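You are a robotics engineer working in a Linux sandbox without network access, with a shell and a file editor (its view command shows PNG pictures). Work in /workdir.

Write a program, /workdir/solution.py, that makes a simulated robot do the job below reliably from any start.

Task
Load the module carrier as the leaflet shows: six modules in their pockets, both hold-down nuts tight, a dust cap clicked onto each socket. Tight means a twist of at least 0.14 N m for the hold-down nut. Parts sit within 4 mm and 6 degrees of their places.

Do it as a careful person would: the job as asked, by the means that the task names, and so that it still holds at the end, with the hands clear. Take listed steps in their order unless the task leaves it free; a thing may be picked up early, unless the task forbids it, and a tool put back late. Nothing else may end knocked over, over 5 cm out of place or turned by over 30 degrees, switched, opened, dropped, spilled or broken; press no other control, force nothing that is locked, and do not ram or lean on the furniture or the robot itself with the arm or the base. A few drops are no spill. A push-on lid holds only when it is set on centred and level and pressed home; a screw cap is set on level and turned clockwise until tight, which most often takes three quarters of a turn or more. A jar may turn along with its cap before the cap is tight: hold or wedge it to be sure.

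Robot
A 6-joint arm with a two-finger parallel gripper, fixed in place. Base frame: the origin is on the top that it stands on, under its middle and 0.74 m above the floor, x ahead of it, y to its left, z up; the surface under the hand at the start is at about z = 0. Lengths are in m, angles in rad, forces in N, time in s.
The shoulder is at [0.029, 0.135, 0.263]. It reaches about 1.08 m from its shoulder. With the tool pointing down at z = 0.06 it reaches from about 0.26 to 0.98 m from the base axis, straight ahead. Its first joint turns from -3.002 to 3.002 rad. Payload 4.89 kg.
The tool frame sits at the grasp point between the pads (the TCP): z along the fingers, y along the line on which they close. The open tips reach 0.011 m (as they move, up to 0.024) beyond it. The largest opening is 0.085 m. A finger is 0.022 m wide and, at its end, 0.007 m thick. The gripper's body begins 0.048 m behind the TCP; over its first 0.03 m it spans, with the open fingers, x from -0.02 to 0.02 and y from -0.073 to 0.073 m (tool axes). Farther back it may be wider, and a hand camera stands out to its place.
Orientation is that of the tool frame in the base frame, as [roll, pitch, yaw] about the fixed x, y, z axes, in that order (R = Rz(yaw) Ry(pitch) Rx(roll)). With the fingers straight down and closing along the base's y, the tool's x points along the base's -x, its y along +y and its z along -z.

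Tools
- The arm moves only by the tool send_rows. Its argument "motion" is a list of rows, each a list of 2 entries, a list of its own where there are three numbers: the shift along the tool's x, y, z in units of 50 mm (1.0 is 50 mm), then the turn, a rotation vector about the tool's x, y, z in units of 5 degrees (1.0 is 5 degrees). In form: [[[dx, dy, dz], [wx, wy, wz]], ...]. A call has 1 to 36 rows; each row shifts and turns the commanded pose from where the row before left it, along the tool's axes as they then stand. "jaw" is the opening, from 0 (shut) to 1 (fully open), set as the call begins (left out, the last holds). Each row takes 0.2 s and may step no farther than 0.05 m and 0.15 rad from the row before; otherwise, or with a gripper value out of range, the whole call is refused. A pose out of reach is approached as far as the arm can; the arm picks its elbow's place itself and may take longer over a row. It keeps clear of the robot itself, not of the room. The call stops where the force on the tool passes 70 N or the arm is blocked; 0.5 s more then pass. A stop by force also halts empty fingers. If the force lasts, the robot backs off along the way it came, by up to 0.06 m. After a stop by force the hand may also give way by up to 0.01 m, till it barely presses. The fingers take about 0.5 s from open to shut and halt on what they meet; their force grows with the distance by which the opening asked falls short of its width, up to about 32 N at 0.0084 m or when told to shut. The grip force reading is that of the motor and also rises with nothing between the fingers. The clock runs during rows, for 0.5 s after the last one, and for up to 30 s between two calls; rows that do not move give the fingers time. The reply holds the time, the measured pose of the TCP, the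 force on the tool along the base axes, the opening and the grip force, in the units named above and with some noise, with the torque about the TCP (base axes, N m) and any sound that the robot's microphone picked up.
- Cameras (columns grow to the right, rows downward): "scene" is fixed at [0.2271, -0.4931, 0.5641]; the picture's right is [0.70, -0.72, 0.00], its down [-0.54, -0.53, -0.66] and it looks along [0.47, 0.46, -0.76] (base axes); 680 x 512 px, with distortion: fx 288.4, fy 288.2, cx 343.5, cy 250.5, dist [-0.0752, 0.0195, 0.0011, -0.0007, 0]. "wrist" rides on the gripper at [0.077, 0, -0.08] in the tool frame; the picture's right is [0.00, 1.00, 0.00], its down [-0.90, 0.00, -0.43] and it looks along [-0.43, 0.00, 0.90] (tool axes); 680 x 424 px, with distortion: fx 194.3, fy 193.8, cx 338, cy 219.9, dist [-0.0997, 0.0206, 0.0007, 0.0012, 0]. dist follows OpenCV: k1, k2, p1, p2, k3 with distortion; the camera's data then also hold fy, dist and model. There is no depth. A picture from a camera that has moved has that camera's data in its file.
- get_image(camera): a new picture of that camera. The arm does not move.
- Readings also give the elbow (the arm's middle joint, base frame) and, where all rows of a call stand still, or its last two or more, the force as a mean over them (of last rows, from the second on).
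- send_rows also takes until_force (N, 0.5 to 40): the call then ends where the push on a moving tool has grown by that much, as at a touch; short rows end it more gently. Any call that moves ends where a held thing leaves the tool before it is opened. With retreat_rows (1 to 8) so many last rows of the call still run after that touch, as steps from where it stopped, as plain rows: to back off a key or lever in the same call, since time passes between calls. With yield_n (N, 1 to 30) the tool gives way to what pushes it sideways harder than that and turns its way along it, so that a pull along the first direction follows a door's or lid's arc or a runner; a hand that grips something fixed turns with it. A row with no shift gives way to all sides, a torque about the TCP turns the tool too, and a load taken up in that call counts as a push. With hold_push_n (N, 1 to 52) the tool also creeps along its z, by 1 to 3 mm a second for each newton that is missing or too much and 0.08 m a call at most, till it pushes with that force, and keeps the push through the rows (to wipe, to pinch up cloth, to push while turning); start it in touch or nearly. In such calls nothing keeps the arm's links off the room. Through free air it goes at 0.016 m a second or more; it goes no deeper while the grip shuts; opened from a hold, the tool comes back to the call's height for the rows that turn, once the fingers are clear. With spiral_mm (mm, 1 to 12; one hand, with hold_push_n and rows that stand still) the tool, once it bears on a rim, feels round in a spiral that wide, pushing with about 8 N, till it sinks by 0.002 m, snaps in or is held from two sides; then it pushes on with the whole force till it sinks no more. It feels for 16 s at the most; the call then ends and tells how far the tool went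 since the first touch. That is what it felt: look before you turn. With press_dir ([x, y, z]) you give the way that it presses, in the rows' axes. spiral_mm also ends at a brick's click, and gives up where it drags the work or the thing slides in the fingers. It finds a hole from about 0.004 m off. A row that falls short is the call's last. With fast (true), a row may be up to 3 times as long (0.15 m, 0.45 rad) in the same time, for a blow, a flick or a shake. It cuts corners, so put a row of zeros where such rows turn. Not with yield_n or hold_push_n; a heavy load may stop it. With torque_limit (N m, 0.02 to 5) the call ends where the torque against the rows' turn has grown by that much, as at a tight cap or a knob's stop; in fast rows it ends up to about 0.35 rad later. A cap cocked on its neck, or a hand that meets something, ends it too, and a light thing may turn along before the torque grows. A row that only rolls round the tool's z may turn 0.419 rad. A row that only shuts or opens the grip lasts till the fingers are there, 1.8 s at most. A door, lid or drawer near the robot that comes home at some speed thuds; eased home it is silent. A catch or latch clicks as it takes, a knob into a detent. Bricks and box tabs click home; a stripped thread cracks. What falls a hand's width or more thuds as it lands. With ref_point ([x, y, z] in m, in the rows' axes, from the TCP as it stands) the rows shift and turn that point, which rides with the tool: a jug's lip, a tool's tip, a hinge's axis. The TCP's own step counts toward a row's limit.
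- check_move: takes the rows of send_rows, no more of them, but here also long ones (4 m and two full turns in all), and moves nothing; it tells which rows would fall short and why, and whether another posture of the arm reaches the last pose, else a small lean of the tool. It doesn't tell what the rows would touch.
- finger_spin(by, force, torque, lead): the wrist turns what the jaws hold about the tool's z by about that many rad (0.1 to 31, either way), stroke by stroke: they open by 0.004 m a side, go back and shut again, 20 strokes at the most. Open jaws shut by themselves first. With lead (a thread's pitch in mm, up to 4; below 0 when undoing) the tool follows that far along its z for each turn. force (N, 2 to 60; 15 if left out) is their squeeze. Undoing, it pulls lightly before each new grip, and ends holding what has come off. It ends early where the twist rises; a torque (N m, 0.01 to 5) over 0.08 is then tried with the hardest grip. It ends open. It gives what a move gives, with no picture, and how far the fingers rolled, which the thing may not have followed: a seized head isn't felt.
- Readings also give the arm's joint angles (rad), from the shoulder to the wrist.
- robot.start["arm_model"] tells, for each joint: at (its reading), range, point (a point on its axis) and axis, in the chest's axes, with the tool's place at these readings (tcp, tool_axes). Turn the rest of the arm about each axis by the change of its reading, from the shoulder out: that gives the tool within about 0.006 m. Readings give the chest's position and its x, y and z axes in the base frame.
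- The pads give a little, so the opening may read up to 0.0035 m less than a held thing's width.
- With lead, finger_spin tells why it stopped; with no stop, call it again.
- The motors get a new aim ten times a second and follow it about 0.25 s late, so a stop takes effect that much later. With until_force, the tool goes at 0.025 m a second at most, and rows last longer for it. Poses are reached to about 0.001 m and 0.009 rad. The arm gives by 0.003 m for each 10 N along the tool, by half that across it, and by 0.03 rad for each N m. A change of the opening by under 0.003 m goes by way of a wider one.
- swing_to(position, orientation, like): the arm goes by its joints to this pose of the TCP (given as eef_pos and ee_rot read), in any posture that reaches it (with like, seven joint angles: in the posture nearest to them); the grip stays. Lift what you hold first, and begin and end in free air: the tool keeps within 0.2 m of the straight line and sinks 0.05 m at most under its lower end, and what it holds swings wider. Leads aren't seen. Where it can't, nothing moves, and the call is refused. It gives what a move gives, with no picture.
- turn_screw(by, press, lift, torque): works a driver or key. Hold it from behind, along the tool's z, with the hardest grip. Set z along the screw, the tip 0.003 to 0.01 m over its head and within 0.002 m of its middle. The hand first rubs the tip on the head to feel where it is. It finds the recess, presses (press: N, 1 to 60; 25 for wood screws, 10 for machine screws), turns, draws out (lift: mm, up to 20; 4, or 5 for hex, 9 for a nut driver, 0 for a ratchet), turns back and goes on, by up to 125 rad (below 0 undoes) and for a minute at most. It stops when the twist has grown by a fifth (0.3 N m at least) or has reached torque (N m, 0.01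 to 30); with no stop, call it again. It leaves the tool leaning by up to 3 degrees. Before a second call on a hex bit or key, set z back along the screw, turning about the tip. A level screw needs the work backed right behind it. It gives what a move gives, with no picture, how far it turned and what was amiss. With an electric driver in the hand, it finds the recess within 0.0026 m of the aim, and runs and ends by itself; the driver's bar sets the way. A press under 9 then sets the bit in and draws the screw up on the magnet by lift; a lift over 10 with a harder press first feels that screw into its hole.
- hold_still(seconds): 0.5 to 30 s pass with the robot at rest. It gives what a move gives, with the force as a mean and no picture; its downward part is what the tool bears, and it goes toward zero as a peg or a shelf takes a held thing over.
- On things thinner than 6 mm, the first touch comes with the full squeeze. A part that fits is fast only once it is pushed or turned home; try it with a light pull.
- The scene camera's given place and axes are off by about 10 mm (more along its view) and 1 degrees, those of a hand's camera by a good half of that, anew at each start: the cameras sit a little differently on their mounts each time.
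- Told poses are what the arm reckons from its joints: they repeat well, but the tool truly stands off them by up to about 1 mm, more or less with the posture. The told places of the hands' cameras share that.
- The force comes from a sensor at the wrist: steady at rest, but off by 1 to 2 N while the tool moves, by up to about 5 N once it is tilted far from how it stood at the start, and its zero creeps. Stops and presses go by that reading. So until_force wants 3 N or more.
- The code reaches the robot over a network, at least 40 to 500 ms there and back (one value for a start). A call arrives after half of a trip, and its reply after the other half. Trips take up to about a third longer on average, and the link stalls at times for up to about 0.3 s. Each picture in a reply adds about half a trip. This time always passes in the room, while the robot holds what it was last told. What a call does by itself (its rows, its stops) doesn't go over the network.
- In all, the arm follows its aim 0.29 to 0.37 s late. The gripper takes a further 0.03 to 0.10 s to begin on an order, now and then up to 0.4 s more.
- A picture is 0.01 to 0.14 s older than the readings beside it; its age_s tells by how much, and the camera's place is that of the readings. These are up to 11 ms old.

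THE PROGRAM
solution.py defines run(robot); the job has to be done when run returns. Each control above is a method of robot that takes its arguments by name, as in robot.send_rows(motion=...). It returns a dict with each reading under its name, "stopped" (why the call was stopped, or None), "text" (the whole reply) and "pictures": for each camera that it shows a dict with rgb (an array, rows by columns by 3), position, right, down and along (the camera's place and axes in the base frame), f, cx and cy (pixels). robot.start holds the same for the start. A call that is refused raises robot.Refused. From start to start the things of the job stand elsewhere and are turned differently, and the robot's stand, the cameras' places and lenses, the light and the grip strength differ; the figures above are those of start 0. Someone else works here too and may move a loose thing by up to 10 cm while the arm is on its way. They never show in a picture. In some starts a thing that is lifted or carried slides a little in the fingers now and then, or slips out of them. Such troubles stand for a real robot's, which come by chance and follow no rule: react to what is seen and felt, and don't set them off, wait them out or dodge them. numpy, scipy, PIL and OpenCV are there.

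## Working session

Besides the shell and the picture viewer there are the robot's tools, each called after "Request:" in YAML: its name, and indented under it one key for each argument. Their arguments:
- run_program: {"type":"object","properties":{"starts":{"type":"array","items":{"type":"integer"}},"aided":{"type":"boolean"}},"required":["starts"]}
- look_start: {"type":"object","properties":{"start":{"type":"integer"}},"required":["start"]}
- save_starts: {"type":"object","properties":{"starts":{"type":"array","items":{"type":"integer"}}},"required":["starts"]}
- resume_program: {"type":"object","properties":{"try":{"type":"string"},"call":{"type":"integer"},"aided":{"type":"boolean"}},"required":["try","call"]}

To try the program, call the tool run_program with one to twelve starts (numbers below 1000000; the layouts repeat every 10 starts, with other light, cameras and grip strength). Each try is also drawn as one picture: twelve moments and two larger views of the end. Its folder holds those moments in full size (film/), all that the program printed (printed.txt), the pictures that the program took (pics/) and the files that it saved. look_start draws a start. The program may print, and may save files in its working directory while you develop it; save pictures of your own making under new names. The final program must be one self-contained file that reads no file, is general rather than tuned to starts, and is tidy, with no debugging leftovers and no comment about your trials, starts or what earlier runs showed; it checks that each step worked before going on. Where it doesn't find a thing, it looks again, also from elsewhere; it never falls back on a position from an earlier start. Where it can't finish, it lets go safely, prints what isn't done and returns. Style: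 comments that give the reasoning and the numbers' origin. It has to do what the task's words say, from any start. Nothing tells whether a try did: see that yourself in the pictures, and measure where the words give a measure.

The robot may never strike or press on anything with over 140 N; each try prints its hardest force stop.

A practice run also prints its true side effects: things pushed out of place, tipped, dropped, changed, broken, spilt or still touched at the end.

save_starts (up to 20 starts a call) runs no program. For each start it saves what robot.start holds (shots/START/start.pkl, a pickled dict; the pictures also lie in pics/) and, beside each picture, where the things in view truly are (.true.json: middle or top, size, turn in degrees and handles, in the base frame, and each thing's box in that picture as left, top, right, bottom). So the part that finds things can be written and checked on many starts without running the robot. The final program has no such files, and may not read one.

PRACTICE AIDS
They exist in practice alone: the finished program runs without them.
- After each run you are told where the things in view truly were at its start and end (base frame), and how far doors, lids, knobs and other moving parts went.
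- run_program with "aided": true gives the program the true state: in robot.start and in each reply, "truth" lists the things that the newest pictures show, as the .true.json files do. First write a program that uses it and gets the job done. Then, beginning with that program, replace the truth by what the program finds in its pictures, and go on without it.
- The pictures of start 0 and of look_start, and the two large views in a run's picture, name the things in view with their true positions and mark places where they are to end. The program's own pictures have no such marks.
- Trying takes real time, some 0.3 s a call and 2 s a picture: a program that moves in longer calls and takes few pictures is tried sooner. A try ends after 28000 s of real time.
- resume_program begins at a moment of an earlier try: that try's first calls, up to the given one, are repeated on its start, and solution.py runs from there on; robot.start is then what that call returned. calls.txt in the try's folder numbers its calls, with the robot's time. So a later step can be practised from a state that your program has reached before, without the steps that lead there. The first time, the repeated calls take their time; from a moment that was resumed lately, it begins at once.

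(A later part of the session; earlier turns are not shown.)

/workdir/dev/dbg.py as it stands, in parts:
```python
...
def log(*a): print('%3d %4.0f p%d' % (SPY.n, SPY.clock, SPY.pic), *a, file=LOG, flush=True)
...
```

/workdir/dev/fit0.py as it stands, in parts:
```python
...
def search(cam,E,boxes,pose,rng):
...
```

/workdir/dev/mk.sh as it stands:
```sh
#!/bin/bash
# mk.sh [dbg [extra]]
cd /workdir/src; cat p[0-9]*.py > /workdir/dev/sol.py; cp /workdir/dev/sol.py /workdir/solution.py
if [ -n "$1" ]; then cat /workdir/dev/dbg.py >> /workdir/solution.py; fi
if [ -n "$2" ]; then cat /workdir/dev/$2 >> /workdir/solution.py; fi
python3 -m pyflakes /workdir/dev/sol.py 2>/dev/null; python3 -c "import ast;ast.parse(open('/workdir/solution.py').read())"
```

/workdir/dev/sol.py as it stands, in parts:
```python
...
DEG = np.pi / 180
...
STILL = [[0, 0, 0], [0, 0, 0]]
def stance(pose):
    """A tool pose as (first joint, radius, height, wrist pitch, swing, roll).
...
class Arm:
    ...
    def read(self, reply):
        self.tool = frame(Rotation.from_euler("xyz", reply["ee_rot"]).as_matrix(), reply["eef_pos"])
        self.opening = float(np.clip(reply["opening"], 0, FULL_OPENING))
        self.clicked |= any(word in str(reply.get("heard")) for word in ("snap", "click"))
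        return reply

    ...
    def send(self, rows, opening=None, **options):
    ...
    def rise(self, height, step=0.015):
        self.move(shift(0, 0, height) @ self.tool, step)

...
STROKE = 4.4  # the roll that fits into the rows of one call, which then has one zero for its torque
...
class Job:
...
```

```bash
cd /workdir; for s in 104 106 116; do echo "=== $s"; grep -nE 'stroke|!!|seated.*False|=====.*(nut|module 6)' runs/034_start$s/log.txt | cut -c1-150 | head -32; done
```

```text
=== 104
91:132  297 p42 step ======== module 6 fastened False [2.1s]
113:158  366 p49     stroke 35 [0.436, 0.0653, 0.0608] [4.7, 5.2, -0.4] 0.02 j 2.314 0.0269 None 
114:163  387 p49     stroke 35 [0.4355, 0.0648, 0.0611] [8.0, 6.6, 0.3] 0.02 j 2.314 0.0248 None 
115:168  407 p49     stroke 35 [0.4348, 0.0643, 0.0599] [1.4, 4.0, 2.5] 0.02 j 2.318 0.0269 None 
116:173  427 p49     stroke 35 [0.4344, 0.0643, 0.0586] [-2.1, 4.5, 0.0] 0.0 j 2.313 0.0248 None 
117:178  447 p49     stroke 35 [0.4338, 0.0633, 0.0587] [-10.1, -2.3, 1.8] 0.04 j 2.323 0.0252 None 
118:183  467 p49     stroke 35 [0.4375, 0.0641, 0.0568] [2.5, 3.6, -0.1] 0.0 j 2.32 0.0262 None 
119:188  488 p49     stroke 35 [0.4349, 0.0626, 0.0591] [5.3, 0.7, 4.2] 0.02 j 2.323 0.0248 None 
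120:193  508 p49     stroke 35 [0.4331, 0.0626, 0.0549] [1.5, -2.7, -0.1] 0.03 j 2.314 0.0269 None 
121:198  525 p49     stroke 35 [0.4341, 0.0629, 0.0563] [-0.3, -0.5, -0.2] -0.23 j 0.489 0.0248 stopped in row 21: the torque grew by th 
122:202  536 p49     stroke 31 [0.4339, 0.0626, 0.0555] [-0.5, -0.3, -0.5] -0.14 j -1.88 0.0252 stopped in row 12: the torque grew by th 
126:205  540 p50 step ======== nut 1 fastened False [1.9s]
129:207  543 p51 seated module 2 False [ 2.4 -0.8 -1.4 -0.  -0.   0.5] 0.27  
130:207  543 p51 seated module 3 False [ 3.7  2.7  0.4  0.  -0.   1.8] 0.26  
131:207  543 p51 seated module 4 False [-3.7  1.4  1.7  0.  -0.  -1.4] 0.57  
137:208  543 p52 seated module 2 False [ 2.7 -1.6 -1.2 -0.  -0.   1.8] 0.25  
139:210  548 p53 seated module 2 False [ 1.5  3.5  1.4  0.  -0.   1.3] 0.31  
140:210  548 p53 !! step module 2 does not show in its place
147:224  585 p57     stroke 35 [0.4338, 0.0635, 0.0563] [-0.1, -0.4, -0.2] 0.01 j -2.136 0.0248 None 
148:229  604 p57     stroke 35 [0.4335, 0.0632, 0.0574] [-0.3, -0.6, -0.3] -0.01 j -2.136 0.0269 None 
149:234  624 p57     stroke 35 [0.4332, 0.0637, 0.0579] [-2.2, 5.8, 0.5] -0.03 j -2.15 0.0248 None 
150:239  644 p57     stroke 35 [0.4336, 0.0631, 0.0579] [-5.1, 6.3, -0.4] -0.01 j -2.142 0.0269 None 
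151:244  665 p57     stroke 35 [0.4336, 0.0618, 0.0605] [-5.3, 3.9, 4.7] -0.02 j -2.138 0.0248 None 
152:249  685 p57     stroke 35 [0.4338, 0.0621, 0.0588] [-3.0, 0.8, -1.1] -0.02 j -2.145 0.0269 None 
153:254  705 p57     stroke 35 [0.4335, 0.0623, 0.0607] [1.4, -3.8, -0.1] 0.0 j -2.143 0.0248 None 
154:259  725 p57     stroke 35 [0.4337, 0.0621, 0.0613] [-0.2, -0.3, -0.2] 0.01 j -2.143 0.0269 None 
155:264  744 p57     stroke 35 [0.4336, 0.0616, 0.0617] [1.7, -6.1, 1.2] -0.01 j -2.147 0.0248 None 
156:269  765 p57     stroke 35 [0.4336, 0.0625, 0.0612] [3.3, -6.3, -0.2] 0.01 j -2.129 0.0269 None 
157:274  785 p57     stroke 35 [0.4342, 0.0616, 0.0611] [3.3, -8.9, -0.3] 0.0 j -2.138 0.0252 None 
158:279  805 p57     stroke 35 [0.4338, 0.063, 0.0608] [2.0, -6.7, 0.0] 0.01 j -2.136 0.0269 None 
159:284  825 p57     stroke 35 [0.4337, 0.0628, 0.0612] [1.4, -4.0, -0.4] 0.0 j -2.145 0.0252 None 
184:316  899 p67 seated module 3 False [-1.   0.5  2.9 -0.1 -0.   1.8] 0.37  
=== 106
104:141  329 p45 step ======== module 6 fastened False [8.2s]
126:166  386 p52     stroke 35 [0.7113, 0.249, 0.0582] [4.5, 1.8, -5.2] 0.07 j 2.138 0.0248 None 
127:171  406 p52     stroke 35 [0.7104, 0.2484, 0.0616] [-8.8, -10.9, 5.0] 0.03 j 2.142 0.0267 None 
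128:176  427 p52     stroke 35 [0.7116, 0.251, 0.0581] [-2.2, -5.1, 0.4] 0.04 j 2.14 0.0252 None 
129:181  447 p52     stroke 35 [0.7115, 0.2503, 0.0602] [-4.3, 1.0, 3.7] 0.05 j 2.143 0.0267 None 
130:186  468 p52     stroke 35 [0.7113, 0.2499, 0.0573] [1.0, 2.5, 0.1] 0.04 j 2.149 0.0252 None 
131:191  487 p52     stroke 35 [0.7113, 0.2507, 0.0585] [1.4, 6.0, 3.6] 0.05 j 2.149 0.0267 None 
132:196  508 p52     stroke 35 [0.7104, 0.2485, 0.0558] [0.9, 2.4, 0.5] 0.04 j 2.142 0.0252 None 
133:201  528 p52     stroke 35 [0.7112, 0.2504, 0.0562] [-3.7, 0.9, 0.8] 0.05 j 2.147 0.0267 None 
134:206  546 p52     stroke 35 [0.7111, 0.2493, 0.0554] [-0.8, 0.0, 0.2] -0.22 j 0.998 0.0252 stopped in row 26: the torque grew by th 
135:210  558 p52     stroke 31 [0.7112, 0.2492, 0.0556] [-0.3, 0.2, 0.1] -0.22 j -2.147 0.0252 stopped in row 8: the torque grew by the 
139:213  561 p53 step ======== nut 1 fastened False [3.2s]
143:215  564 p54 seated module 3 False [-1.5  1.6 -0.7 -0.   0.   1. ] 0.32  
144:215  564 p54 seated module 4 False [ 1.1  1.5  0.  -0.   0.   0.6] 0.29  
150:216  564 p55 seated module 3 False [-1.5  1.8 -0.7  0.   0.   1.1] 0.35  
152:218  570 p56 seated module 3 False [-2.6  0.7  0.1  0.  -0.  -1.1] 0.22  
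153:218  570 p56 !! step module 3 does not show in its place
160:232  605 p60     stroke 35 [0.7104, 0.2499, 0.057] [1.9, 2.3, 2.6] -0.01 j -2.351 0.0248 None 
161:237  625 p60     stroke 35 [0.7096, 0.2504, 0.0563] [2.9, 1.4, -0.1] 0.0 j -2.347 0.0267 None 
162:242  645 p60     stroke 35 [0.7112, 0.2491, 0.0574] [0.5, -0.1, 0.3] 0.02 j -2.351 0.0252 None 
163:247  664 p60     stroke 35 [0.7101, 0.2501, 0.0593] [1.6, 2.8, 1.9] -0.01 j -2.356 0.0267 None 
164:252  684 p60     stroke 35 [0.7103, 0.2496, 0.0592] [2.0, 2.1, 0.0] -0.01 j -2.361 0.0265 None 
165:257  705 p60     stroke 35 [0.7099, 0.2504, 0.0597] [-0.9, 0.0, 0.0] 0.02 j -2.346 0.026 None 
166:262  724 p60     stroke 35 [0.7094, 0.2502, 0.0605] [-4.4, 4.4, 1.1] 0.0 j -2.349 0.0267 None 
167:267  744 p60     stroke 35 [0.7096, 0.2503, 0.0612] [-6.6, 4.7, 1.6] 0.0 j -2.347 0.0248 None 
168:272  764 p60     stroke 35 [0.7098, 0.2501, 0.0611] [-9.5, 5.3, 2.5] 0.02 j -2.353 0.0267 None 
169:277  785 p60     stroke 35 [0.7106, 0.2497, 0.0614] [-4.6, 5.9, 1.4] 0.04 j -2.351 0.0248 None 
170:282  805 p60     stroke 35 [0.7092, 0.2505, 0.0602] [-5.1, 5.6, -0.4] 0.04 j -2.365 0.0267 None 
171:287  826 p60     stroke 35 [0.7109, 0.2497, 0.0615] [-3.8, 4.0, 0.8] 0.05 j -2.351 0.0265 None 
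172:292  846 p60     stroke 35 [0.7092, 0.2507, 0.0608] [-4.5, 2.7, 0.8] 0.03 j -2.361 0.0252 None 
174:295  851 p60 !! take_off nut 1 does not come off
180:310  883 p64     stroke 35 [0.7114, 0.2484, 0.0612] [0.8, 2.2, -0.4] 0.07 j 1.487 0.026 stopped in row 7: the torque grew by the 
=== 116
105:142  329 p46 step ======== module 6 fastened False [8.8s]
127:167  385 p53     stroke 35 [0.7121, 0.2493, 0.0608] [3.3, 3.4, 0.1] 0.01 j 2.145 0.0268 None 
128:172  406 p53     stroke 35 [0.712, 0.2494, 0.0605] [4.4, 4.7, 1.5] 0.05 j 2.143 0.0252 None 
129:177  426 p53     stroke 35 [0.7115, 0.2487, 0.0593] [1.7, 4.5, 0.3] 0.02 j 2.138 0.0268 None 
130:182  446 p53     stroke 35 [0.7115, 0.2488, 0.0584] [-2.5, 1.9, 0.3] 0.01 j 2.145 0.0252 None 
131:187  466 p53     stroke 35 [0.7115, 0.2482, 0.0583] [-2.6, -1.5, 0.6] 0.04 j 2.154 0.0268 None 
132:192  485 p53     stroke 35 [0.711, 0.2479, 0.0574] [-5.0, -0.2, 2.1] 0.03 j 2.145 0.0264 None 
133:197  505 p53     stroke 35 [0.7114, 0.2484, 0.0564] [-3.9, -3.1, -0.1] 0.0 j 2.145 0.0252 None 
134:202  524 p53     stroke 35 [0.7117, 0.2489, 0.0562] [-4.3, -3.9, 1.2] 0.02 j 2.136 0.0268 None 
135:207  542 p53     stroke 35 [0.7117, 0.2492, 0.0552] [0.8, -0.1, 0.3] -0.05 j 0.396 0.0252 stopped in row 22: the torque grew by th 
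136:211  554 p53     stroke 32 [0.7118, 0.2489, 0.0556] [-0.3, 0.7, 0.5] -0.23 j -1.995 0.0248 stopped in row 16: the torque grew by th 
140:214  558 p54 step ======== nut 1 fastened False [3.0s]
163:241  617 p61     stroke 35 [0.6363, 0.1748, 0.061] [0.1, -6.3, 1.0] 0.01 j 2.044 0.0268 None 
164:246  637 p61     stroke 35 [0.6347, 0.178, 0.0602] [-11.4, -6.2, 4.5] 0.06 j 2.04 0.0252 None 
165:251  657 p61     stroke 35 [0.6393, 0.181, 0.06] [3.6, 6.9, 0.4] 0.02 j 2.046 0.0268 None 
166:256  677 p61     stroke 35 [0.6379, 0.1785, 0.0618] [9.0, 10.9, 4.1] 0.05 j 2.047 0.0252 None 
167:261  697 p61     stroke 35 [0.6347, 0.1749, 0.0571] [2.8, -1.1, -0.7] 0.03 j 2.047 0.0268 None 
168:266  716 p61     stroke 35 [0.6357, 0.1773, 0.0586] [-7.3, -8.3, 3.1] 0.02 j 2.04 0.0248 None 
169:271  736 p61     stroke 35 [0.6365, 0.1786, 0.0572] [-8.7, -4.1, 0.9] 0.03 j 2.049 0.0268 None 
170:276  756 p61     stroke 35 [0.6369, 0.1795, 0.0575] [-5.3, 0.3, 4.1] 0.03 j 2.047 0.0248 None 
171:281  776 p61     stroke 35 [0.6369, 0.1795, 0.0555] [-1.2, 6.3, 0.7] 0.02 j 2.044 0.0268 None 
172:286  794 p61     stroke 35 [0.6358, 0.1787, 0.057] [0.2, 1.3, 0.4] -0.24 j 0.846 0.0248 stopped in row 26: the torque grew by th 
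173:290  805 p61     stroke 31 [0.6366, 0.1777, 0.0557] [-0.4, 0.6, 0.1] -0.24 j -2.302 0.0252 stopped in row 5: the torque grew by the 
177:293  808 p62 step ======== nut 2 fastened False [3.0s]
228:338  887 p76 seated module 3 False [ 3.3  0.7  1.4 -0.   0.   0.1] 0.31  
229:338  887 p76 !! put module 3 does not show in its pocket
239:349  907 p78 seated module 3 False [ 2.   4.1  0.6  0.  -0.   4.2] 0.31  
249:350  907 p79 seated module 3 False [ 5.1  1.2 -0.1 -0.   0.  -2.4] 0.32  
251:352  912 p80 seated module 3 False [ 2.7  4.5  1.   0.  -0.   5.2] 0.32  
252:352  912 p80 !! step module 3 does not show in its place
259:366  948 p84     stroke 35 [0.7119, 0.2475, 0.0566] [-3.2, 2.2, 1.2] -0.03 j -2.239 0.0248 None 
260:371  967 p84     stroke 35 [0.7123, 0.2472, 0.0571] [-4.9, 4.1, 0.7] -0.04 j -2.229 0.0268 None 
```

View /workdir/runs/034_start106/film.png

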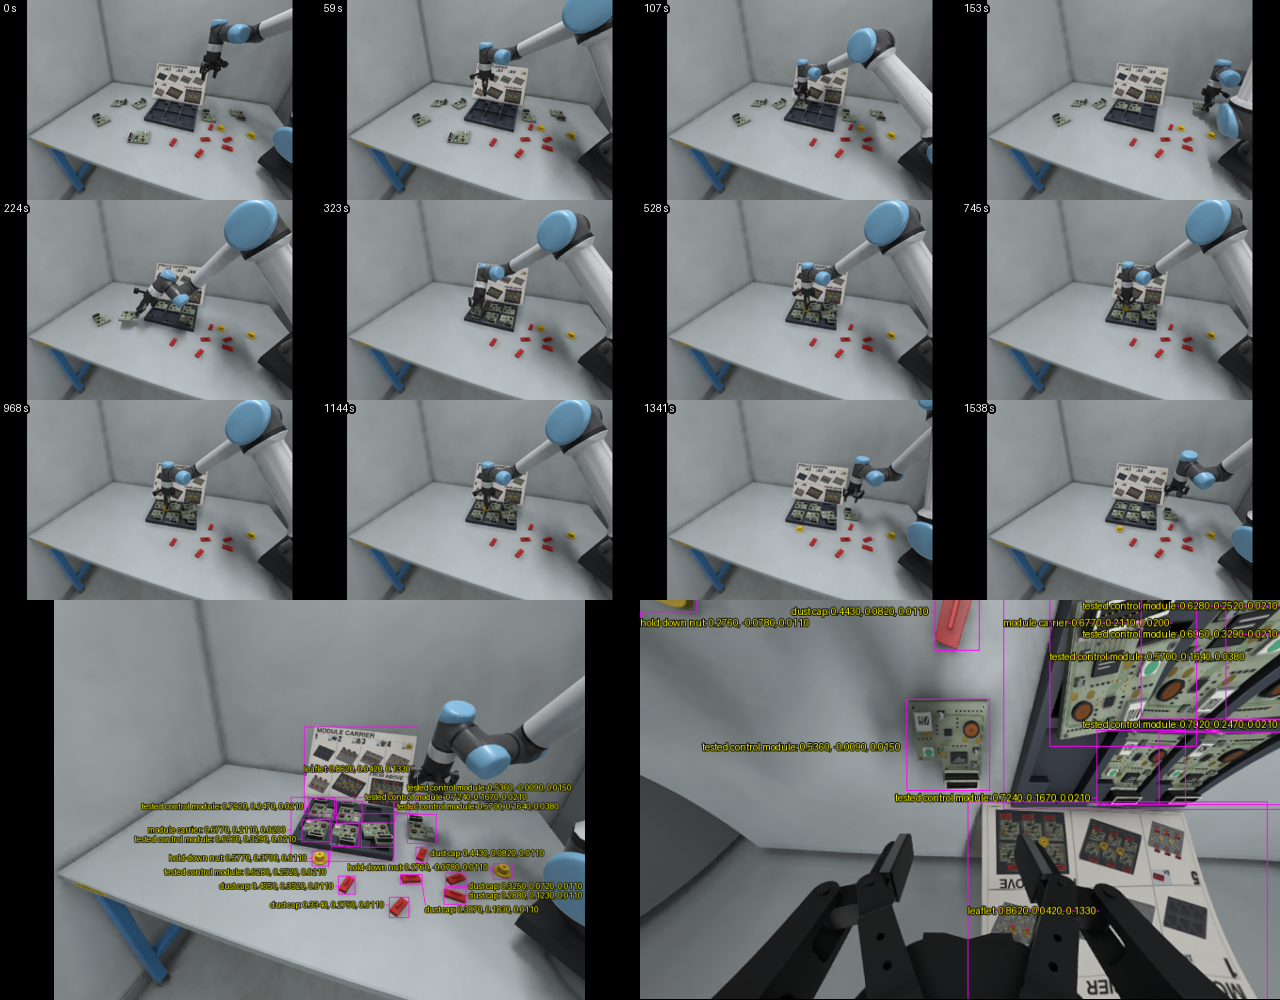

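```bash
cd /workdir && cat > dev/strokes.py <<'E'
import re,glob,sys,numpy as np
for f in sorted(glob.glob('runs/0[23]*/log.txt'),key=lambda f:(int(f.split('start')[1].split('/')[0])%10,f)):
    L=open(f).read().split('\n'); groups=[]; cur=None; car=None
    for l in L:
        m=re.search(r'track_carrier \((\S+) (\S+) (\S+) y(\S+)',l)
        if m:
            car=np.array([float(m[1]),float(m[2]),float(m[4])])
            if cur: cur['after']=car; groups.append(cur); cur=None
        m=re.search(r'stroke \d+ \[(.*?)\] \[(.*?)\]',l)
        if m:
            if cur is None: cur=dict(before=car,F=[],P=[])
            cur['P'].append(eval(m[1])); cur['F'].append(eval(m[2]))
    out=[]
    for g in groups[:2]:
        F=np.array(g['F']); d=g['after']-g['before']
        out.append('Fxy max %4.1f mean %3.1f Fz %4.1f..%3.1f move %4.1f mm %4.1f deg'%(np.hypot(F[:,0],F[:,1]).max(),np.hypot(F[:,0],F[:,1]).mean(),F[:,2].min(),F[:,2].max(),np.hypot(*d[:2])*1e3,d[2]))
    if out: print(f[5:-8].ljust(13),' | '.join(out),'POP' if re.search('module . does not show in its p',' '.join(L)) else '')
E
python3 dev/strokes.py
```

```text
031_start80   Fxy max  9.0 mean 4.5 Fz -0.5..2.3 move  1.1 mm -0.1 deg | Fxy max  8.1 mean 4.8 Fz -0.7..1.6 move  1.7 mm -0.2 deg 
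032_start80   Fxy max  8.1 mean 3.3 Fz -3.0..2.3 move  1.2 mm  0.1 deg | Fxy max  9.8 mean 4.0 Fz -0.6..3.6 move  0.6 mm  0.1 deg 
033_start80   Fxy max  7.9 mean 3.7 Fz -0.6..1.3 move  0.4 mm  0.1 deg | Fxy max  8.5 mean 4.9 Fz -0.6..6.2 move  1.0 mm -0.2 deg 
034_start100  Fxy max  7.9 mean 4.2 Fz -0.2..4.7 move  1.2 mm -0.1 deg | Fxy max  9.7 mean 5.2 Fz -0.9..3.9 move  0.9 mm -0.2 deg 
026_start71   Fxy max  3.5 mean 1.6 Fz -9.4..9.3 move  1.3 mm  0.3 deg | Fxy max  4.4 mean 1.4 Fz -11.3..8.2 move  0.9 mm -0.2 deg 
031_start81   Fxy max  7.9 mean 4.2 Fz -0.1..3.1 move  0.4 mm  0.0 deg | Fxy max  6.8 mean 3.5 Fz -0.2..2.3 move  0.4 mm  0.0 deg 
034_start101  Fxy max  6.8 mean 3.5 Fz  0.2..3.6 move  1.1 mm  0.3 deg | Fxy max  5.4 mean 2.6 Fz -0.2..3.6 move  0.6 mm -0.2 deg 
031_start82   Fxy max  9.6 mean 5.3 Fz  0.0..5.5 move  0.5 mm -0.1 deg | Fxy max  4.2 mean 2.9 Fz  0.7..2.1 move  0.7 mm -0.1 deg 
034_start102  Fxy max 10.8 mean 5.6 Fz -0.4..2.4 move  1.2 mm  0.0 deg | Fxy max 15.2 mean 5.9 Fz -0.9..8.2 move  1.1 mm -0.1 deg 
031_start83   Fxy max  8.0 mean 4.3 Fz -3.2..4.6 move  0.8 mm  0.2 deg | Fxy max  7.0 mean 3.4 Fz -1.0..2.0 move  0.9 mm  0.2 deg 
032_start83   Fxy max  9.4 mean 4.6 Fz -3.7..8.1 move  1.0 mm  0.2 deg | Fxy max  5.4 mean 3.4 Fz -0.9..3.2 move  0.7 mm -0.1 deg 
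033_start83   Fxy max  6.3 mean 3.5 Fz -3.1..0.9 move  1.1 mm  0.1 deg | Fxy max 11.3 mean 5.7 Fz -1.2..3.1 move  1.6 mm -0.3 deg 
034_start103  Fxy max  4.0 mean 2.4 Fz  0.2..3.4 move  0.8 mm  0.0 deg | Fxy max  7.7 mean 4.3 Fz -0.1..2.9 move  0.8 mm -0.1 deg 
031_start84   Fxy max 10.0 mean 4.8 Fz -1.0..5.6 move  1.0 mm  0.3 deg | Fxy max  6.7 mean 3.2 Fz -1.3..2.5 move  1.7 mm -0.3 deg 
032_start84   Fxy max  7.9 mean 5.3 Fz -6.8..1.7 move  9.9 mm  2.8 deg | Fxy max 11.9 mean 5.3 Fz -1.1..3.0 move  0.9 mm  0.3 deg POP
033_start84   Fxy max  9.8 mean 5.6 Fz -0.8..3.5 move  3.4 mm  1.6 deg | Fxy max  9.0 mean 5.6 Fz -1.5..1.6 move  1.5 mm -0.4 deg POP
034_start104  Fxy max 10.4 mean 5.1 Fz -0.5..4.2 move  1.3 mm  3.1 deg | Fxy max  9.5 mean 4.9 Fz -1.1..4.7 move  0.9 mm  0.1 deg POP
034_start114  Fxy max  6.8 mean 3.9 Fz  0.4..3.7 move  0.9 mm  0.2 deg | Fxy max  9.1 mean 4.5 Fz  0.1..2.2 move  0.5 mm -0.1 deg 
031_start85   Fxy max  4.1 mean 1.6 Fz  0.1..3.5 move  0.4 mm  0.0 deg | Fxy max  4.6 mean 1.8 Fz -2.3..6.1 move  1.1 mm -0.1 deg 
034_start105  Fxy max  7.0 mean 3.5 Fz -0.1..3.6 move  1.1 mm -0.2 deg | Fxy max  8.9 mean 4.4 Fz  0.1..2.3 move  1.0 mm -0.2 deg 
026_start76   Fxy max  5.1 mean 3.1 Fz -0.8..6.6 move  0.8 mm  0.1 deg | Fxy max  3.7 mean 2.2 Fz -2.6..7.4 move  1.4 mm -0.1 deg 
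030_start66   Fxy max  2.2 mean 1.8 Fz  0.1..0.6 move  0.6 mm  0.2 deg | Fxy max  9.6 mean 5.9 Fz  0.4..3.0 move  0.1 mm  0.1 deg POP
031_start86   Fxy max  5.1 mean 2.1 Fz -0.6..2.8 move  0.4 mm  0.1 deg | Fxy max  7.2 mean 3.9 Fz -0.7..3.7 move  0.6 mm -0.1 deg 
034_start106  Fxy max 14.0 mean 4.5 Fz -5.2..5.0 move  4.4 mm  5.4 deg | Fxy max 10.9 mean 5.0 Fz -0.4..2.6 move  0.5 mm -0.1 deg POP
034_start116  Fxy max  6.4 mean 3.9 Fz -0.1..2.1 move  0.4 mm  0.1 deg | Fxy max 14.1 mean 7.1 Fz -0.7..4.5 move  0.9 mm -1.3 deg POP
031_start87   Fxy max  7.9 mean 4.2 Fz -0.3..4.8 move  0.7 mm -0.2 deg | Fxy max  9.7 mean 5.6 Fz  0.4..3.6 move  1.9 mm  0.3 deg 
034_start107  Fxy max  5.9 mean 3.0 Fz -3.4..3.2 move  0.9 mm -0.2 deg | Fxy max  5.0 mean 2.9 Fz -3.1..2.5 move  1.3 mm  0.3 deg 
031_start88   Fxy max  5.4 mean 3.6 Fz -0.3..3.3 move  0.7 mm -0.1 deg | Fxy max  7.2 mean 3.8 Fz -0.6..5.9 move  0.5 mm  0.0 deg 
032_start88   Fxy max  7.7 mean 4.6 Fz -0.5..3.1 move  0.7 mm  0.0 deg | Fxy max  6.3 mean 4.0 Fz -0.4..4.6 move  0.9 mm -0.1 deg 
033_start88   Fxy max  7.3 mean 3.9 Fz -0.6..1.8 move  1.0 mm -0.2 deg | Fxy max 17.0 mean 6.6 Fz -6.7..9.3 move  1.2 mm  0.4 deg 
034_start108  Fxy max  8.9 mean 5.1 Fz -0.4..4.9 move  0.1 mm -0.1 deg | Fxy max 11.7 mean 5.4 Fz  0.1..2.1 move  1.7 mm  0.2 deg 
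031_start89   Fxy max  8.6 mean 3.9 Fz  0.2..3.6 move  1.3 mm  0.2 deg | Fxy max  7.7 mean 4.5 Fz  0.0..4.5 move  0.6 mm  0.0 deg 
034_start109  Fxy max  7.0 mean 3.3 Fz -0.8..2.3 move  1.2 mm  0.3 deg | Fxy max 11.9 mean 5.2 Fz -1.3..2.4 move  0.4 mm  0.0 deg 
```

```bash
cd /workdir && grep -vE 'stroke|track_carrier' runs/034_start106/log.txt | sed -n '/step module 3 does not show/,$p' | cut -c1-190 | head -120
```

```text
218  570 p56 !! step module 3 does not show in its place
222  575 p57 notice ccccccmn FALLEN (0.6541 0.0782 0.0215 y-118.9 t16.4) [4.3s]
222  575 p57 find_dropped  [4.4s]
222  575 p57 recover  [4.4s]
225  582 p59 seated nut 1 True [-0.   0.1  0.6 -0.   0.   0. ] 1.00  
295  851 p60    stop stopped in row 3: the force on the tool changed by as much a  [-3.3, 1.1, 1.6]
295  851 p60 !! take_off nut 1 does not come off
300  858 p61 notice ccccccmn FALLEN (0.6552 0.0782 0.0224 y-119.2 t16.2) [3.2s]
300  858 p61 recover  [3.3s]
303  864 p63 seated nut 1 True [-0.   0.1  5.3 -0.   0.   0. ] 0.99  
317  900 p64    stop stopped in row 2: the force on the tool changed by as much a  [-0.7, -0.2, -0.4]
317  900 p64 !! take_off nut 1 does not come off
322  907 p65 notice ccccccmn FALLEN (0.6550 0.0790 0.0225 y-118.7 t16.8) [1.8s]
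322  907 p65 recover  [1.9s]
325  911 p67 seated nut 1 True [ 0.  -0.   0.8  0.  -0.  -0. ] 1.00  
399 1188 p68    stop stopped in row 8: the force on the tool changed by as much a  [0.0, -0.1, 1.1]
401 1191 p68 set_down  
401 1191 p68 set_aside  
403 1193 p69 notice ccccccmnn FALLEN (0.6550 0.0790 0.0225 y-118.7 t16.8) [2.1s]
403 1193 p69 find_dropped  [2.2s]
403 1193 p69 take_off  [3.0s]
403 1193 p69 plan put module (0.6550 0.0790 0.0225 y-118.7 t16.8) w46 lean0 h90   
405 1202 p70 notice ccccccmnn FALLEN (0.6547 0.0785 0.0216 y-119.4 t15.9) [3.2s]
405 1202 p70 plan put module (0.6547 0.0785 0.0216 y-119.4 t15.9) w46 lean0 h90   
410 1214 p71 take held-nominal [-0.6 -0.1  0.1  0.6 -0.2 -0.4] 0.79 op 0.0461 
411 1214 p72 check_hold ['0.79', '0.82'] held-nominal [-0.6 -0.1  0.1  0.6 -0.2 -0.4]  
413 1217 p73 check_hold ['0.73', '0.93'] held-nominal [-0.6 -1.2  2.4 -2.1 -0.1 -0.4]  
415 1220 p74 check_hold ['0.63', '0.91'] held-nominal [-0.4 -2.4  5.1 -5.3 -0.5 -0.2]  
417 1222 p75 check_hold ['0.58', '0.90'] held-nominal [-0.2 -3.4  7.9 -8.8 -0.8 -0.1]  
419 1224 p76 check_hold ['0.63', '0.89'] held-nominal [ -0.1  -3.9  10.2 -11.2  -1.2  -0.1]  
421 1226 p77 check_hold ['0.51', '0.85'] held-nominal [ -0.1  -4.4  13.2 -14.7  -1.3  -0.1]  
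422 1228 p77 !! put the module does not hang still
426 1237 p77    stop stopped in row 8: the force on the tool changed by as much a  [0.8, -0.5, 1.3]
428 1241 p77 set_down  
428 1241 p77 set_aside  
431 1244 p78 notice ccccccmnn [4.9s]
431 1244 p78 find_dropped  [5.0s]
431 1244 p78 recover  [5.1s]
431 1244 p78 plan put module (0.5358 -0.0092 0.0000 y-131.1 t0.0) w46 lean-8 h90   
433 1251 p79 notice ccccccmnn [2.7s]
433 1251 p79 plan put module (0.5357 -0.0092 0.0000 y-131.0 t0.0) w46 lean-8 h90   
438 1263 p80 take held-nominal [-0.5 -0.3 -0.6 -0.4  0.3 -0.1] 0.90 op 0.0461 
440 1265 p81 check_hold ['0.90', '0.84'] held-nominal [-0.5 -0.3 -0.6 -0.4  0.3 -0.1]  
442 1268 p82 check_hold ['0.62', '0.90'] held-nominal [-0.4 -1.4  1.6 -3.1 -0.1 -0.2]  
444 1270 p83 check_hold ['0.68', '0.91'] held-nominal [-0.3 -2.2  3.8 -5.7 -0.4 -0.3]  
446 1272 p84 check_hold ['0.57', '0.92'] held-nominal [-0.2 -3.1  6.5 -8.4 -0.8 -0.2]  
448 1274 p85 check_hold ['0.54', '0.92'] held-nominal [ -0.1  -3.7   9.2 -11.1  -1.2  -0.2]  
450 1276 p86 check_hold ['0.54', '0.92'] held-nominal [ -0.   -4.3  11.4 -13.8  -1.3  -0.2]  
451 1279 p86 !! put the module does not hang still
455 1287 p86    stop stopped in row 8: the force on the tool changed by as much a  [0.4, -0.3, 1.2]
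457 1291 p86 set_down  
457 1291 p86 set_aside  
460 1294 p87 notice ccccccmnn [4.6s]
460 1294 p87 find_dropped  [4.7s]
460 1294 p87 recover  [4.8s]
460 1294 p87 plan put module (0.5362 -0.0097 0.0000 y-131.4 t0.0) w46 lean8 h90   
462 1301 p88 notice ccccccmnn [2.7s]
462 1301 p88 plan put module (0.5365 -0.0099 0.0000 y-131.3 t0.0) w46 lean8 h90   
467 1313 p89 take held-nominal [-0.2  0.4 -0.4 -0.2 -0.  -0. ] 0.99 op 0.0461 
469 1315 p90 check_hold ['0.99', '0.91'] held-nominal [-0.2  0.4 -0.4 -0.2 -0.  -0. ]  
471 1318 p91 check_hold ['0.72', '0.92'] held-nominal [-0.2 -0.9  2.  -3.3 -0.1 -0. ]  
473 1320 p92 check_hold ['0.68', '0.93'] held-nominal [-0.1 -2.1  4.7 -6.8 -0.3  0. ]  
475 1322 p93 check_hold ['0.63', '0.93'] held-nominal [  0.   -3.2   7.6 -10.3  -0.5   0. ]  
477 1324 p94 check_hold ['0.59', '0.93'] held-nominal [  0.   -4.1  11.  -14.   -0.7  -0. ]  
479 1326 p95 check_hold ['0.67', '0.88'] held-nominal [  0.2  -4.7  13.8 -16.8  -1.    0. ]  
480 1329 p95 !! put the module does not hang still
484 1337 p95    stop stopped in row 8: the force on the tool changed by as much a  [0.6, -0.7, 1.0]
486 1341 p95 set_down  
486 1341 p95 set_aside  
489 1344 p96 notice ccccccmnn [4.1s]
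489 1344 p96 find_dropped  [4.2s]
489 1344 p96 recover  [4.3s]
489 1344 p96 plan put module (0.5359 -0.0102 0.0000 y-131.3 t0.0) w46 lean-15 h90   
491 1351 p97 notice ccccccmnn [3.4s]
491 1351 p97 plan put module (0.5357 -0.0100 0.0000 y-131.2 t0.0) w46 lean-15 h90   
496 1363 p98 take held-nominal [-0.2 -0.8  0.9 -0.4  0.  -0. ] 0.83 op 0.0461 
498 1366 p99 check_hold ['0.83', '0.83'] held-nominal [-0.2 -0.8  0.9 -0.4  0.  -0. ]  
500 1368 p100 check_hold ['0.60', '0.91'] held-nominal [-0.1 -1.4  2.2 -2.4 -0.4 -0.2]  
502 1370 p101 check_hold ['0.52', '0.86'] held-nominal [-0.  -2.6  5.  -5.7 -0.7 -0.2]  
504 1373 p102 check_hold ['0.48', '0.85'] held-nominal [ 0.  -3.3  7.2 -8.2 -0.9 -0.3]  
506 1375 p103 check_hold ['0.43', '0.79'] held-nominal [  0.   -4.1   9.8 -11.1  -1.1  -0.4]  
508 1377 p104 check_hold ['0.38', '0.78'] held-nominal [ -0.   -4.7  12.4 -14.1  -1.1  -0.3]  
509 1379 p104 !! put the module does not hang still
513 1388 p104    stop stopped in row 8: the force on the tool changed by as much a  [0.7, -0.5, 0.7]
515 1392 p104 set_down  
515 1392 p104 set_aside  
518 1396 p105 notice ccccccmnn [5.8s]
518 1396 p105 find_dropped  [5.8s]
518 1396 p105 recover  [5.9s]
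518 1396 p105 plan put module (0.5362 -0.0089 0.0000 y-131.0 t0.0) w46 lean0 h90   
520 1403 p106 notice ccccccmnn [2.6s]
520 1403 p106 plan put module (0.5363 -0.0091 0.0000 y-131.0 t0.0) w46 lean0 h90   
525 1415 p107 take held-nominal [-0.  -0.1 -0.1  0.   0.1  0. ] 0.90 op 0.0461 
527 1418 p108 check_hold ['0.90', '0.88'] held-nominal [-0.  -0.1 -0.1  0.   0.1  0. ]  
529 1420 p109 check_hold ['0.93', '0.76'] held-nominal [-0.  -0.1 -0.1  0.   0.1  0. ]  
531 1424 p109    stop stopped in row 6: the force on the tool changed by as much a  [0.4, 0.5, 0.5]
531 1424 p109 lower short 1.1 xy [-0.3  0.5  1.1  0.2  0.1  0.1] 
534 1428 p110 seated module 3 False [-2.   1.4  1.  -0.   0.  -1. ] 0.39  
536 1432 p111 seated module 3 False [-0.2  3.6  0.3 -0.  -0.   1.6] 0.34  
536 1432 p111 !! step module 3 does not show in its place
540 1437 p112 notice ccccccmnn FALLEN (0.6531 0.0933 0.0208 y-130.7 t14.3) [5.7s]
540 1437 p112 find_dropped  [5.7s]
540 1437 p112 recover  [5.7s]
540 1437 p112 plan put module (0.6531 0.0933 0.0208 y-130.7 t14.3) w46 lean-22 h90   
542 1446 p113 notice ccccccmnn FALLEN (0.6533 0.0939 0.0212 y-130.5 t14.4) [2.8s]
542 1446 p113 plan put module (0.6533 0.0939 0.0212 y-130.5 t14.4) w46 lean-22 h90   
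547 1459 p114 take held-nominal [-0.  -0.2 -1.1  0.2  0.1  0.1] 0.83 op 0.0461 
548 1459 p115 check_hold ['0.83', '0.77'] held-nominal [-0.  -0.2 -1.1  0.2  0.1  0.1]  
550 1462 p116 check_hold ['0.59', '0.86'] held-nominal [-0.1 -1.1  0.5 -1.9  0.1  0.1]  
552 1464 p117 check_hold ['0.40', '0.80'] held-nominal [-0.1 -2.3  3.  -5.2  0.1 -0. ]  
554 1466 p118 check_hold ['0.44', '0.82'] held-nominal [-0.1 -3.5  5.5 -8.3  0.  -0.1]  
556 1468 p119 check_hold ['0.32', '0.69'] held-nominal [ -0.2  -4.4   8.2 -11.7  -0.1  -0.2]  
558 1471 p120 check_hold ['0.44', '0.66'] held-nominal [ -0.4  -5.9  11.1 -14.9   0.1   0. ]  
559 1473 p120 !! put the module does not hang still
563 1482 p120    stop stopped in row 8: the force on the tool changed by as much a  [0.9, -0.3, 1.4]
565 1486 p120 set_down  
565 1486 p120 set_aside  
568 1490 p121 notice ccccccmnn [4.2s]
568 1490 p121 find_dropped  [4.2s]
568 1490 p121 recover  [4.3s]
```

```bash
cd /workdir && sed -n 1,12p runs/034_start106/log.txt | cut -c1-160; sed -n 112,127p runs/034_start106/log.txt | cut -c1-160; sed -n 156,168p runs/034_start106/calls.txt; echo; sed -n 174,230p runs/034_start116/log.txt | grep -E 'seated module 3|=====|track|stop' | cut -c1-150
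```

```text
  5    6 p3 find_carrier (0.6740 0.2202 0.0000 y-137.0 t0.0) 1.00 
  7   13 p4 find_leaflet (0.8672 0.0470 0.0000 y-135.0 t0.0) views 4 [4.9s]
  7   13 p4 stand_leaflet (0.8672 0.0470 0.0000 y-135.0 t0.0) 
 16   42 p8 calibrate [-2.3  3.7 -4.3  8.3 -8.9 -7.2] (0.6741 0.2141 0.0000 y-136.9 t0.0)  
 16   42 p8 stand_leaflet (0.8672 0.0420 0.0000 y-135.0 t0.0) 
 16   42 p8 notice cmmnn [3.4s]
 16   42 p8 notice ccmmmnn [3.2s]
 16   42 p8 notice ccccmmmmnn [3.8s]
 16   42 p8 notice ccccmmmmnn [2.5s]
 19   69 p10 notice ccccmmmmmmnn [2.4s]
 21   77 p11 notice ccccccmmmmmmnn [2.8s]
 21   77 p11 survey m(0.529 0.014) m(0.442 -0.184) n(0.405 0.035) n(0.275 -0.078) c(0.334 0.274) c(0.444 0.080) c(0.325 0.071) c(0.286 0.120) c(0.387 0.182) m(0
143  332 p46 review  
143  332 p46 plan put nut (0.4052 0.0350 0.0000 y0.0 t0.0) w27 lean0 h-60   
145  340 p47 notice ccccccnn [1.6s]
145  340 p47 plan put nut (0.4052 0.0348 0.0000 y0.0 t0.0) w27 lean0 h-60   
150  350 p48 take held-nominal [ 0.5  0.  -0.  -0.1 -0.2 -0. ] 0.94 op 0.0265 
152  355 p49 check_hold ['0.94', '0.93'] held-nominal [ 0.5  0.  -0.  -0.1 -0.2 -0. ]  
152  355 p49 track_carrier (0.6736 0.2144 0.0002 y-136.9 t0.1) 0.94 
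154  357 p50 check_hold ['0.94', '0.94'] held-nominal [ 0.5  0.  -0.  -0.1 -0.2 -0. ]  
154  357 p50 track_carrier (0.6736 0.2144 0.0003 y-136.9 t0.2) 0.86 
156  361 p50    stop stopped in row 5: the force on the tool changed by as much a  [-0.6, -0.1, 0.7]
156  361 p50 lower short -0.4 xy [ 0.9 -0.6 -0.4 -0.  -0.4 -0.4] 
159  364 p51 track_carrier (0.6735 0.2142 0.0003 y-136.8 t0.1) 1.00 
159  364 p51 seated nut 1 True [ 0.   0.   0.6 -0.   0.  -0. ] 0.99  
161  367 p52 track_carrier (0.6737 0.2142 0.0002 y-136.8 t0.1) 0.96 
166  386 p52     stroke 35 [0.7113, 0.249, 0.0582] [4.5, 1.8, -5.2] 0.07 j 2.138 0.0248 None 
171  406 p52     stroke 35 [0.7104, 0.2484, 0.0616] [-8.8, -10.9, 5.0] 0.03 j 2.142 0.0267 None 
156 360.9 s send_rows
157 362.2 s send_rows
158 364.5 s send_rows
159 364.8 s get_image
160 367.2 s send_rows
161 367.5 s get_image
162 369.4 s send_rows
163 372.3 s send_rows
164 377.2 s send_rows
165 378.5 s send_rows
166 386.4 s send_rows
167 388.0 s send_rows
168 396.2 s send_rows

293  808 p62 track_carrier (0.6741 0.2119 0.0003 y-138.2 t0.0) 0.90 
293  808 p62 step ======== nut 2 fastened False [3.0s]
295  811 p63 track_carrier (0.6740 0.2120 0.0004 y-138.2 t0.1) 0.89 
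295  811 p63 seated module 3 True [ 2.7  2.2  1.7 -0.1  0.   3.5] 0.54  
304  830 p66 track_carrier (0.6746 0.2124 0.0009 y-138.2 t0.2) 0.87 
306  832 p67 track_carrier (0.6746 0.2125 0.0009 y-138.2 t0.2) 0.87 
308  836 p67    stop stopped in row 4: the force on the tool changed by as much a snap [-0.3, 0.4, 1.0]
309  838 p67    stop stopped in row 3: the force on the tool changed by as much a  [-0.5, 0.0, 1.7]
312  841 p68 track_carrier (0.6744 0.2125 0.0009 y-138.2 t0.2) 0.84 
312  841 p68 step ======== cap 1 fastened True [2.0s]
321  859 p71 track_carrier (0.6745 0.2122 0.0009 y-138.2 t0.2) 0.78 
323  861 p72 track_carrier (0.6747 0.2124 0.0008 y-138.2 t0.2) 0.77 
325  865 p72    stop stopped in row 4: the force on the tool changed by as much a snap [-0.3, 0.5, 1.7]
326  866 p72    stop stopped in row 3: the force on the tool changed by as much a  [0.3, 0.2, 2.0]
329  870 p73 track_carrier (0.6746 0.2123 0.0006 y-138.3 t0.1) 0.85 
329  870 p73 step ======== cap 2 fastened True [1.7s]
338  887 p76 track_carrier (0.6747 0.2122 0.0005 y-138.2 t0.0) 0.84 
338  887 p76 seated module 3 False [ 3.3  0.7  1.4 -0.   0.   0.1] 0.31  
342  895 p76    stop stopped in row 8: the force on the tool changed by as much a  [0.2, 0.6, 1.4]
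```

```bash
cd /workdir && cat > dev/exp.py <<'E'

def do(self):
    arm = self.arm
    def say(tag, r): print(tag, np.round(np.array(r['eef_pos']) * 1e3, 1).tolist(), 'rot', np.round(r['ee_rot'][:2], 3).tolist(), 'F', r['ft_force'], 'T', r['wrist_torque'], 'j', r['joint angles'][-1], 'op', r['opening'], 't', r['clock'], str(r['stopped'])[:30])
    def rows(angle, pace, dz=0):
        n = int(np.ceil(abs(angle) / pace)); zs = np.diff(np.round(np.linspace(0, dz, n + 1), 4))
        return [[[0, 0, z / .05], [0, 0, angle / n / (5 * DEG)]] for z in zs]
    def to(roll): return roll - stance(arm.tool)[5]
    say('start', arm.send(rows(to(-2.3), .4) + [STILL] * 2))
    for tag, count, opts, dz in (('V1', 4, {}, .0007), ('V2', 7, dict(yield_n=2), 0)):
        for k in range(count):
            say(tag + ' pinch ', arm.send([STILL], .017))
            say(tag + ' STROKE', arm.send(rows(4.4, .13, dz), torque_limit=.24, **opts))
            arm.send([STILL], .039)
            say(tag + ' back  ', arm.send(rows(to(-2.3), .4) + [STILL] * 2))
    arm.rise(.1)
Job.do = do
E
dev/mk.sh dbg exp.py; grep -h "seated module" runs/03[134]*/log.txt | awk '{print $7, $(NF>17?NF:NF)}' >/dev/null; python3 - <<'E'
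import re,glob,numpy as np,collections
res=collections.defaultdict(list)
for f in glob.glob('/workdir/runs/03[134]*/log.txt'):
    L=open(f).read().split('\n')
    for i,l in enumerate(L):
        m=re.search(r'seated (module|cap|nut) \d (True|False) \[(.*?)\] (\S+)',l)
        if not m: continue
        held=any('check_hold' in x and x.split()[2]==l.split()[2] for x in L[max(0,i-3):i])
        v=np.array(m[3].split(),float)
        res[m[1],m[2],held].append((float(m[4]),np.linalg.norm(v[:3]),f[14:-8],l.split()[0]))
for k,v in sorted(res.items()):
    s=np.array([x[0] for x in v]); print(k,len(v),np.percentile(s,[0,1,5,25,50,100]).round(2),[(a,round(b,1),c,d) for a,b,c,d in sorted(v)[:7]] if k[1]=='True' else '')
E
```

```text
('cap', 'False', False) 18 [0.   0.   0.   0.   0.4  0.83] 
('cap', 'True', False) 265 [0.53 0.61 0.73 0.91 0.98 1.  ] [(0.53, np.float64(1.1), '034_start102', '393'), (0.54, np.float64(0.8), '031_start82', '415'), (0.6, np.float64(1.5), '034_start108', '424'), (0.62, np.float64(0.5), '034_start114', '434'), (0.66, np.float64(0.6), '034_start107', '438'), (0.66, np.float64(1.1), '031_start86', '396'), (0.67, np.float64(0.3), '034_start109', '422')]
('module', 'False', False) 22 [0.19 0.2  0.22 0.27 0.31 0.57] 
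('module', 'False', True) 1 [0.31 0.31 0.31 0.31 0.31 0.31] 
('module', 'True', False) 868 [0.53 0.66 0.73 0.86 0.92 1.  ] [(0.53, np.float64(0.4), '034_start116', '939'), (0.54, np.float64(3.9), '034_start116', '295'), (0.61, np.float64(0.6), '034_start109', '422'), (0.64, np.float64(0.6), '031_start82', '419'), (0.65, np.float64(0.3), '034_start104', '614'), (0.65, np.float64(1.1), '033_start83', '182'), (0.65, np.float64(1.3), '034_start114', '147')]
('module', 'True', True) 252 [0.54 0.62 0.85 0.94 0.97 1.  ] [(0.54, np.float64(1.5), '034_start107', '397'), (0.6, np.float64(0.9), '031_start86', '388'), (0.61, np.float64(0.9), '034_start108', '365'), (0.63, np.float64(0.4), '034_start116', '931'), (0.67, np.float64(0.4), '031_start88', '339'), (0.69, np.float64(0.9), '031_start87', '367'), (0.74, np.float64(0.8), '034_start116', '929')]
('nut', 'False', False) 1 [0.11 0.11 0.11 0.11 0.11 0.11] 
('nut', 'True', False) 242 [0.89 0.92 0.93 0.97 1.   1.  ] [(0.89, np.float64(0.9), '031_start83', '189'), (0.9, np.float64(0.2), '031_start89', '422'), (0.92, np.float64(1.2), '033_start88', '335'), (0.92, np.float64(1.2), '034_start114', '293'), (0.93, np.float64(0.6), '034_start107', '343'), (0.93, np.float64(0.6), '034_start109', '182'), (0.93, np.float64(0.8), '034_start100', '266')]
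```

Request:
resume_program:
  try: "034_start106"
  call: 163

```text
start 106: the program ran to its end; ended at 517 s after 48 calls; force stops 0; side effects: none; picture: runs/035_start106/film.png
truly, at the start (base frame, m): module carrier middle [0.675, 0.214, 0.02], turned -137.0 degrees; tested control module middle [0.574, 0.502, 0.015], turned -33.0 degrees; tested control module middle [0.834, 0.677, 0.015], turned -75.0 degrees; tested control module middle [0.889, 0.378, 0.015], turned -160.0 degrees; tested control module middle [0.975, 0.524, 0.015], turned 149.0 degrees; tested control module middle [0.53, 0.014, 0.015], turned -131.0 degrees; tested control module middle [0.442, -0.185, 0.015], turned 44.0 degrees; dust cap middle [0.455, 0.352, 0.011], turned -60.0 degrees; dust cap middle [0.387, 0.183, 0.011], turned 64.0 degrees; dust cap middle [0.334, 0.275, 0.011], turned -74.0 degrees; dust cap middle [0.288, 0.123, 0.011], turned -144.0 degrees; dust cap middle [0.443, 0.082, 0.011], turned 120.0 degrees; dust cap middle [0.325, 0.072, 0.011], turned 82.0 degrees; hold-down nut middle [0.406, 0.035, 0.011], turned 41.0 degrees; hold-down nut middle [0.276, -0.078, 0.011], turned -28.0 degrees; leaflet middle [0.862, 0.042, 0.133], turned -135.0 degrees
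truly, at the end (base frame, m): module carrier middle [0.674, 0.214, 0.02], turned -137.0 degrees; tested control module middle [0.793, 0.237, 0.021], turned -137.0 degrees; tested control module middle [0.705, 0.331, 0.021], turned 44.0 degrees; tested control module middle [0.556, 0.189, 0.021], turned 43.0 degrees; tested control module middle [0.63, 0.26, 0.021], turned 43.0 degrees; tested control module middle [0.718, 0.168, 0.021], turned -136.0 degrees; tested control module middle [0.643, 0.097, 0.021], turned -137.0 degrees; dust cap middle [0.455, 0.352, 0.011], turned -60.0 degrees; dust cap middle [0.387, 0.183, 0.011], turned 64.0 degrees; dust cap middle [0.334, 0.275, 0.011], turned -74.0 degrees; dust cap middle [0.288, 0.123, 0.011], turned -144.0 degrees; dust cap middle [0.443, 0.082, 0.011], turned 120.0 degrees; dust cap middle [0.325, 0.072, 0.011], turned 82.0 degrees; hold-down nut middle [0.712, 0.25, 0.034], turned 146.0 degrees; hold-down nut middle [0.276, -0.078, 0.011], turned -28.0 degrees; leaflet middle [0.862, 0.042, 0.133], turned -135.0 degrees
[-0.06, -0.02, 0.04] j 2.096 op 0.0267 t 440.1 None
V2 back   [711.7, 249.7, 59.4] rot [-3.14, 0.007] F [-0.2, -0.4, 0.5] T [0.03, -0.02, 0.03] j -2.304 op 0.0388 t 444.9 None
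V2 pinch  [711.7, 249.8, 59.6] rot [-3.14, 0.007] F [-0.4, 0.2, 0.6] T [0.0, -0.04, 0.01] j -2.304 op 0.0265 t 446.2 None
V2 STROKE [711.6, 250.2, 58.9] rot [-3.137, -0.007] F [-0.2, -0.6, 0.5] T [0.03, 0.0, 0.06] j 2.089 op 0.0265 t 453.9 None
V2 back   [711.7, 250.2, 59.0] rot [-3.138, 0.012] F [-0.1, 0.0, 0.1] T [-0.03, 0.01, 0.02] j -2.302 op 0.0392 t 458.7 None
V2 pinch  [711.6, 250.0, 59.2] rot [-3.138, 0.012] F [-0.3, 0.1, 0.1] T [-0.03, -0.02, 0.01] j -2.302 op 0.026 t 461.0 None
V2 STROKE [711.5, 250.0, 58.5] rot [-3.136, -0.005] F [-1.1, 0.2, 0.4] T [-0.03, -0.11, 0.05] j 2.091 op 0.026 t 468.7 None
V2 back   [711.5, 249.9, 59.3] rot [-3.136, 0.007] F [-0.3, -0.2, 0.4] T [0.02, -0.03, 0.0] j -2.297 op 0.0392 t 473.5 None
V2 pinch  [711.7, 250.1, 59.5] rot [3.141, 0.007] F [0.6, 0.2, 1.0] T [0.05, 0.0, 0.01] j -2.293 op 0.0267 t 474.7 None
V2 STROKE [711.7, 249.9, 58.9] rot [-3.135, -0.004] F [-0.1, -0.4, -0.1] T [0.05, -0.03, 0.04] j 2.101 op 0.0267 t 482.4 None
V2 back   [711.5, 249.8, 59.2] rot [3.138, 0.009] F [-0.6, 0.0, 0.5] T [-0.01, -0.07, 0.02] j -2.304 op 0.0388 t 487.4 None
V2 pinch  [711.5, 249.9, 59.4] rot [3.138, 0.009] F [-0.3, 0.2, 0.0] T [-0.04, -0.02, 0.03] j -2.302 op 0.0248 t 489.4 None
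V2 STROKE [711.6, 250.0, 59.2] rot [3.14, -0.001] F [-0.7, -0.1, 0.4] T [0.04, -0.05, -0.23] j 0.314 op 0.0248 t 494.6 stopped in row 21: the torque 
V2 back   [711.8, 250.0, 58.9] rot [3.138, 0.005] F [-0.4, 0.1, 0.6] T [-0.02, -0.05, 0.03] j -2.302 op 0.0392 t 498.5 None
V2 pinch  [711.7, 249.9, 59.1] rot [3.138, 0.005] F [-0.9, -0.5, 1.1] T [-0.03, -0.06, 0.01] j -2.3 op 0.0267 t 499.8 None
V2 STROKE [711.7, 249.8, 59.1] rot [3.138, 0.005] F [-0.5, 0.0, 0.7] T [-0.03, -0.01, -0.23] j -1.988 op 0.0248 t 501.6 stopped in row 3: the torque g
V2 back   [711.8, 249.8, 59.1] rot [3.14, 0.005] F [-0.3, 0.0, 0.2] T [-0.01, -0.02, 0.03] j -2.297 op 0.0392 t 504.3 None
V2 pinch  [711.8, 249.9, 59.3] rot [3.14, 0.005] F [-0.5, -0.1, 1.2] T [0.03, -0.03, 0.02] j -2.297 op 0.0267 t 505.6 None
V2 STROKE [711.7, 249.7, 59.3] rot [3.14, 0.005] F [-0.2, -0.3, 0.0] T [0.02, -0.01, -0.22] j -1.981 op 0.0248 t 507.4 stopped in row 4: the torque g
V2 back   [711.8, 249.7, 59.3] rot [3.14, 0.005] F [-0.8, 0.0, 0.4] T [-0.02, -0.1, 0.02] j -2.295 op 0.0392 t 510.1 None
The carrier is loaded.
```

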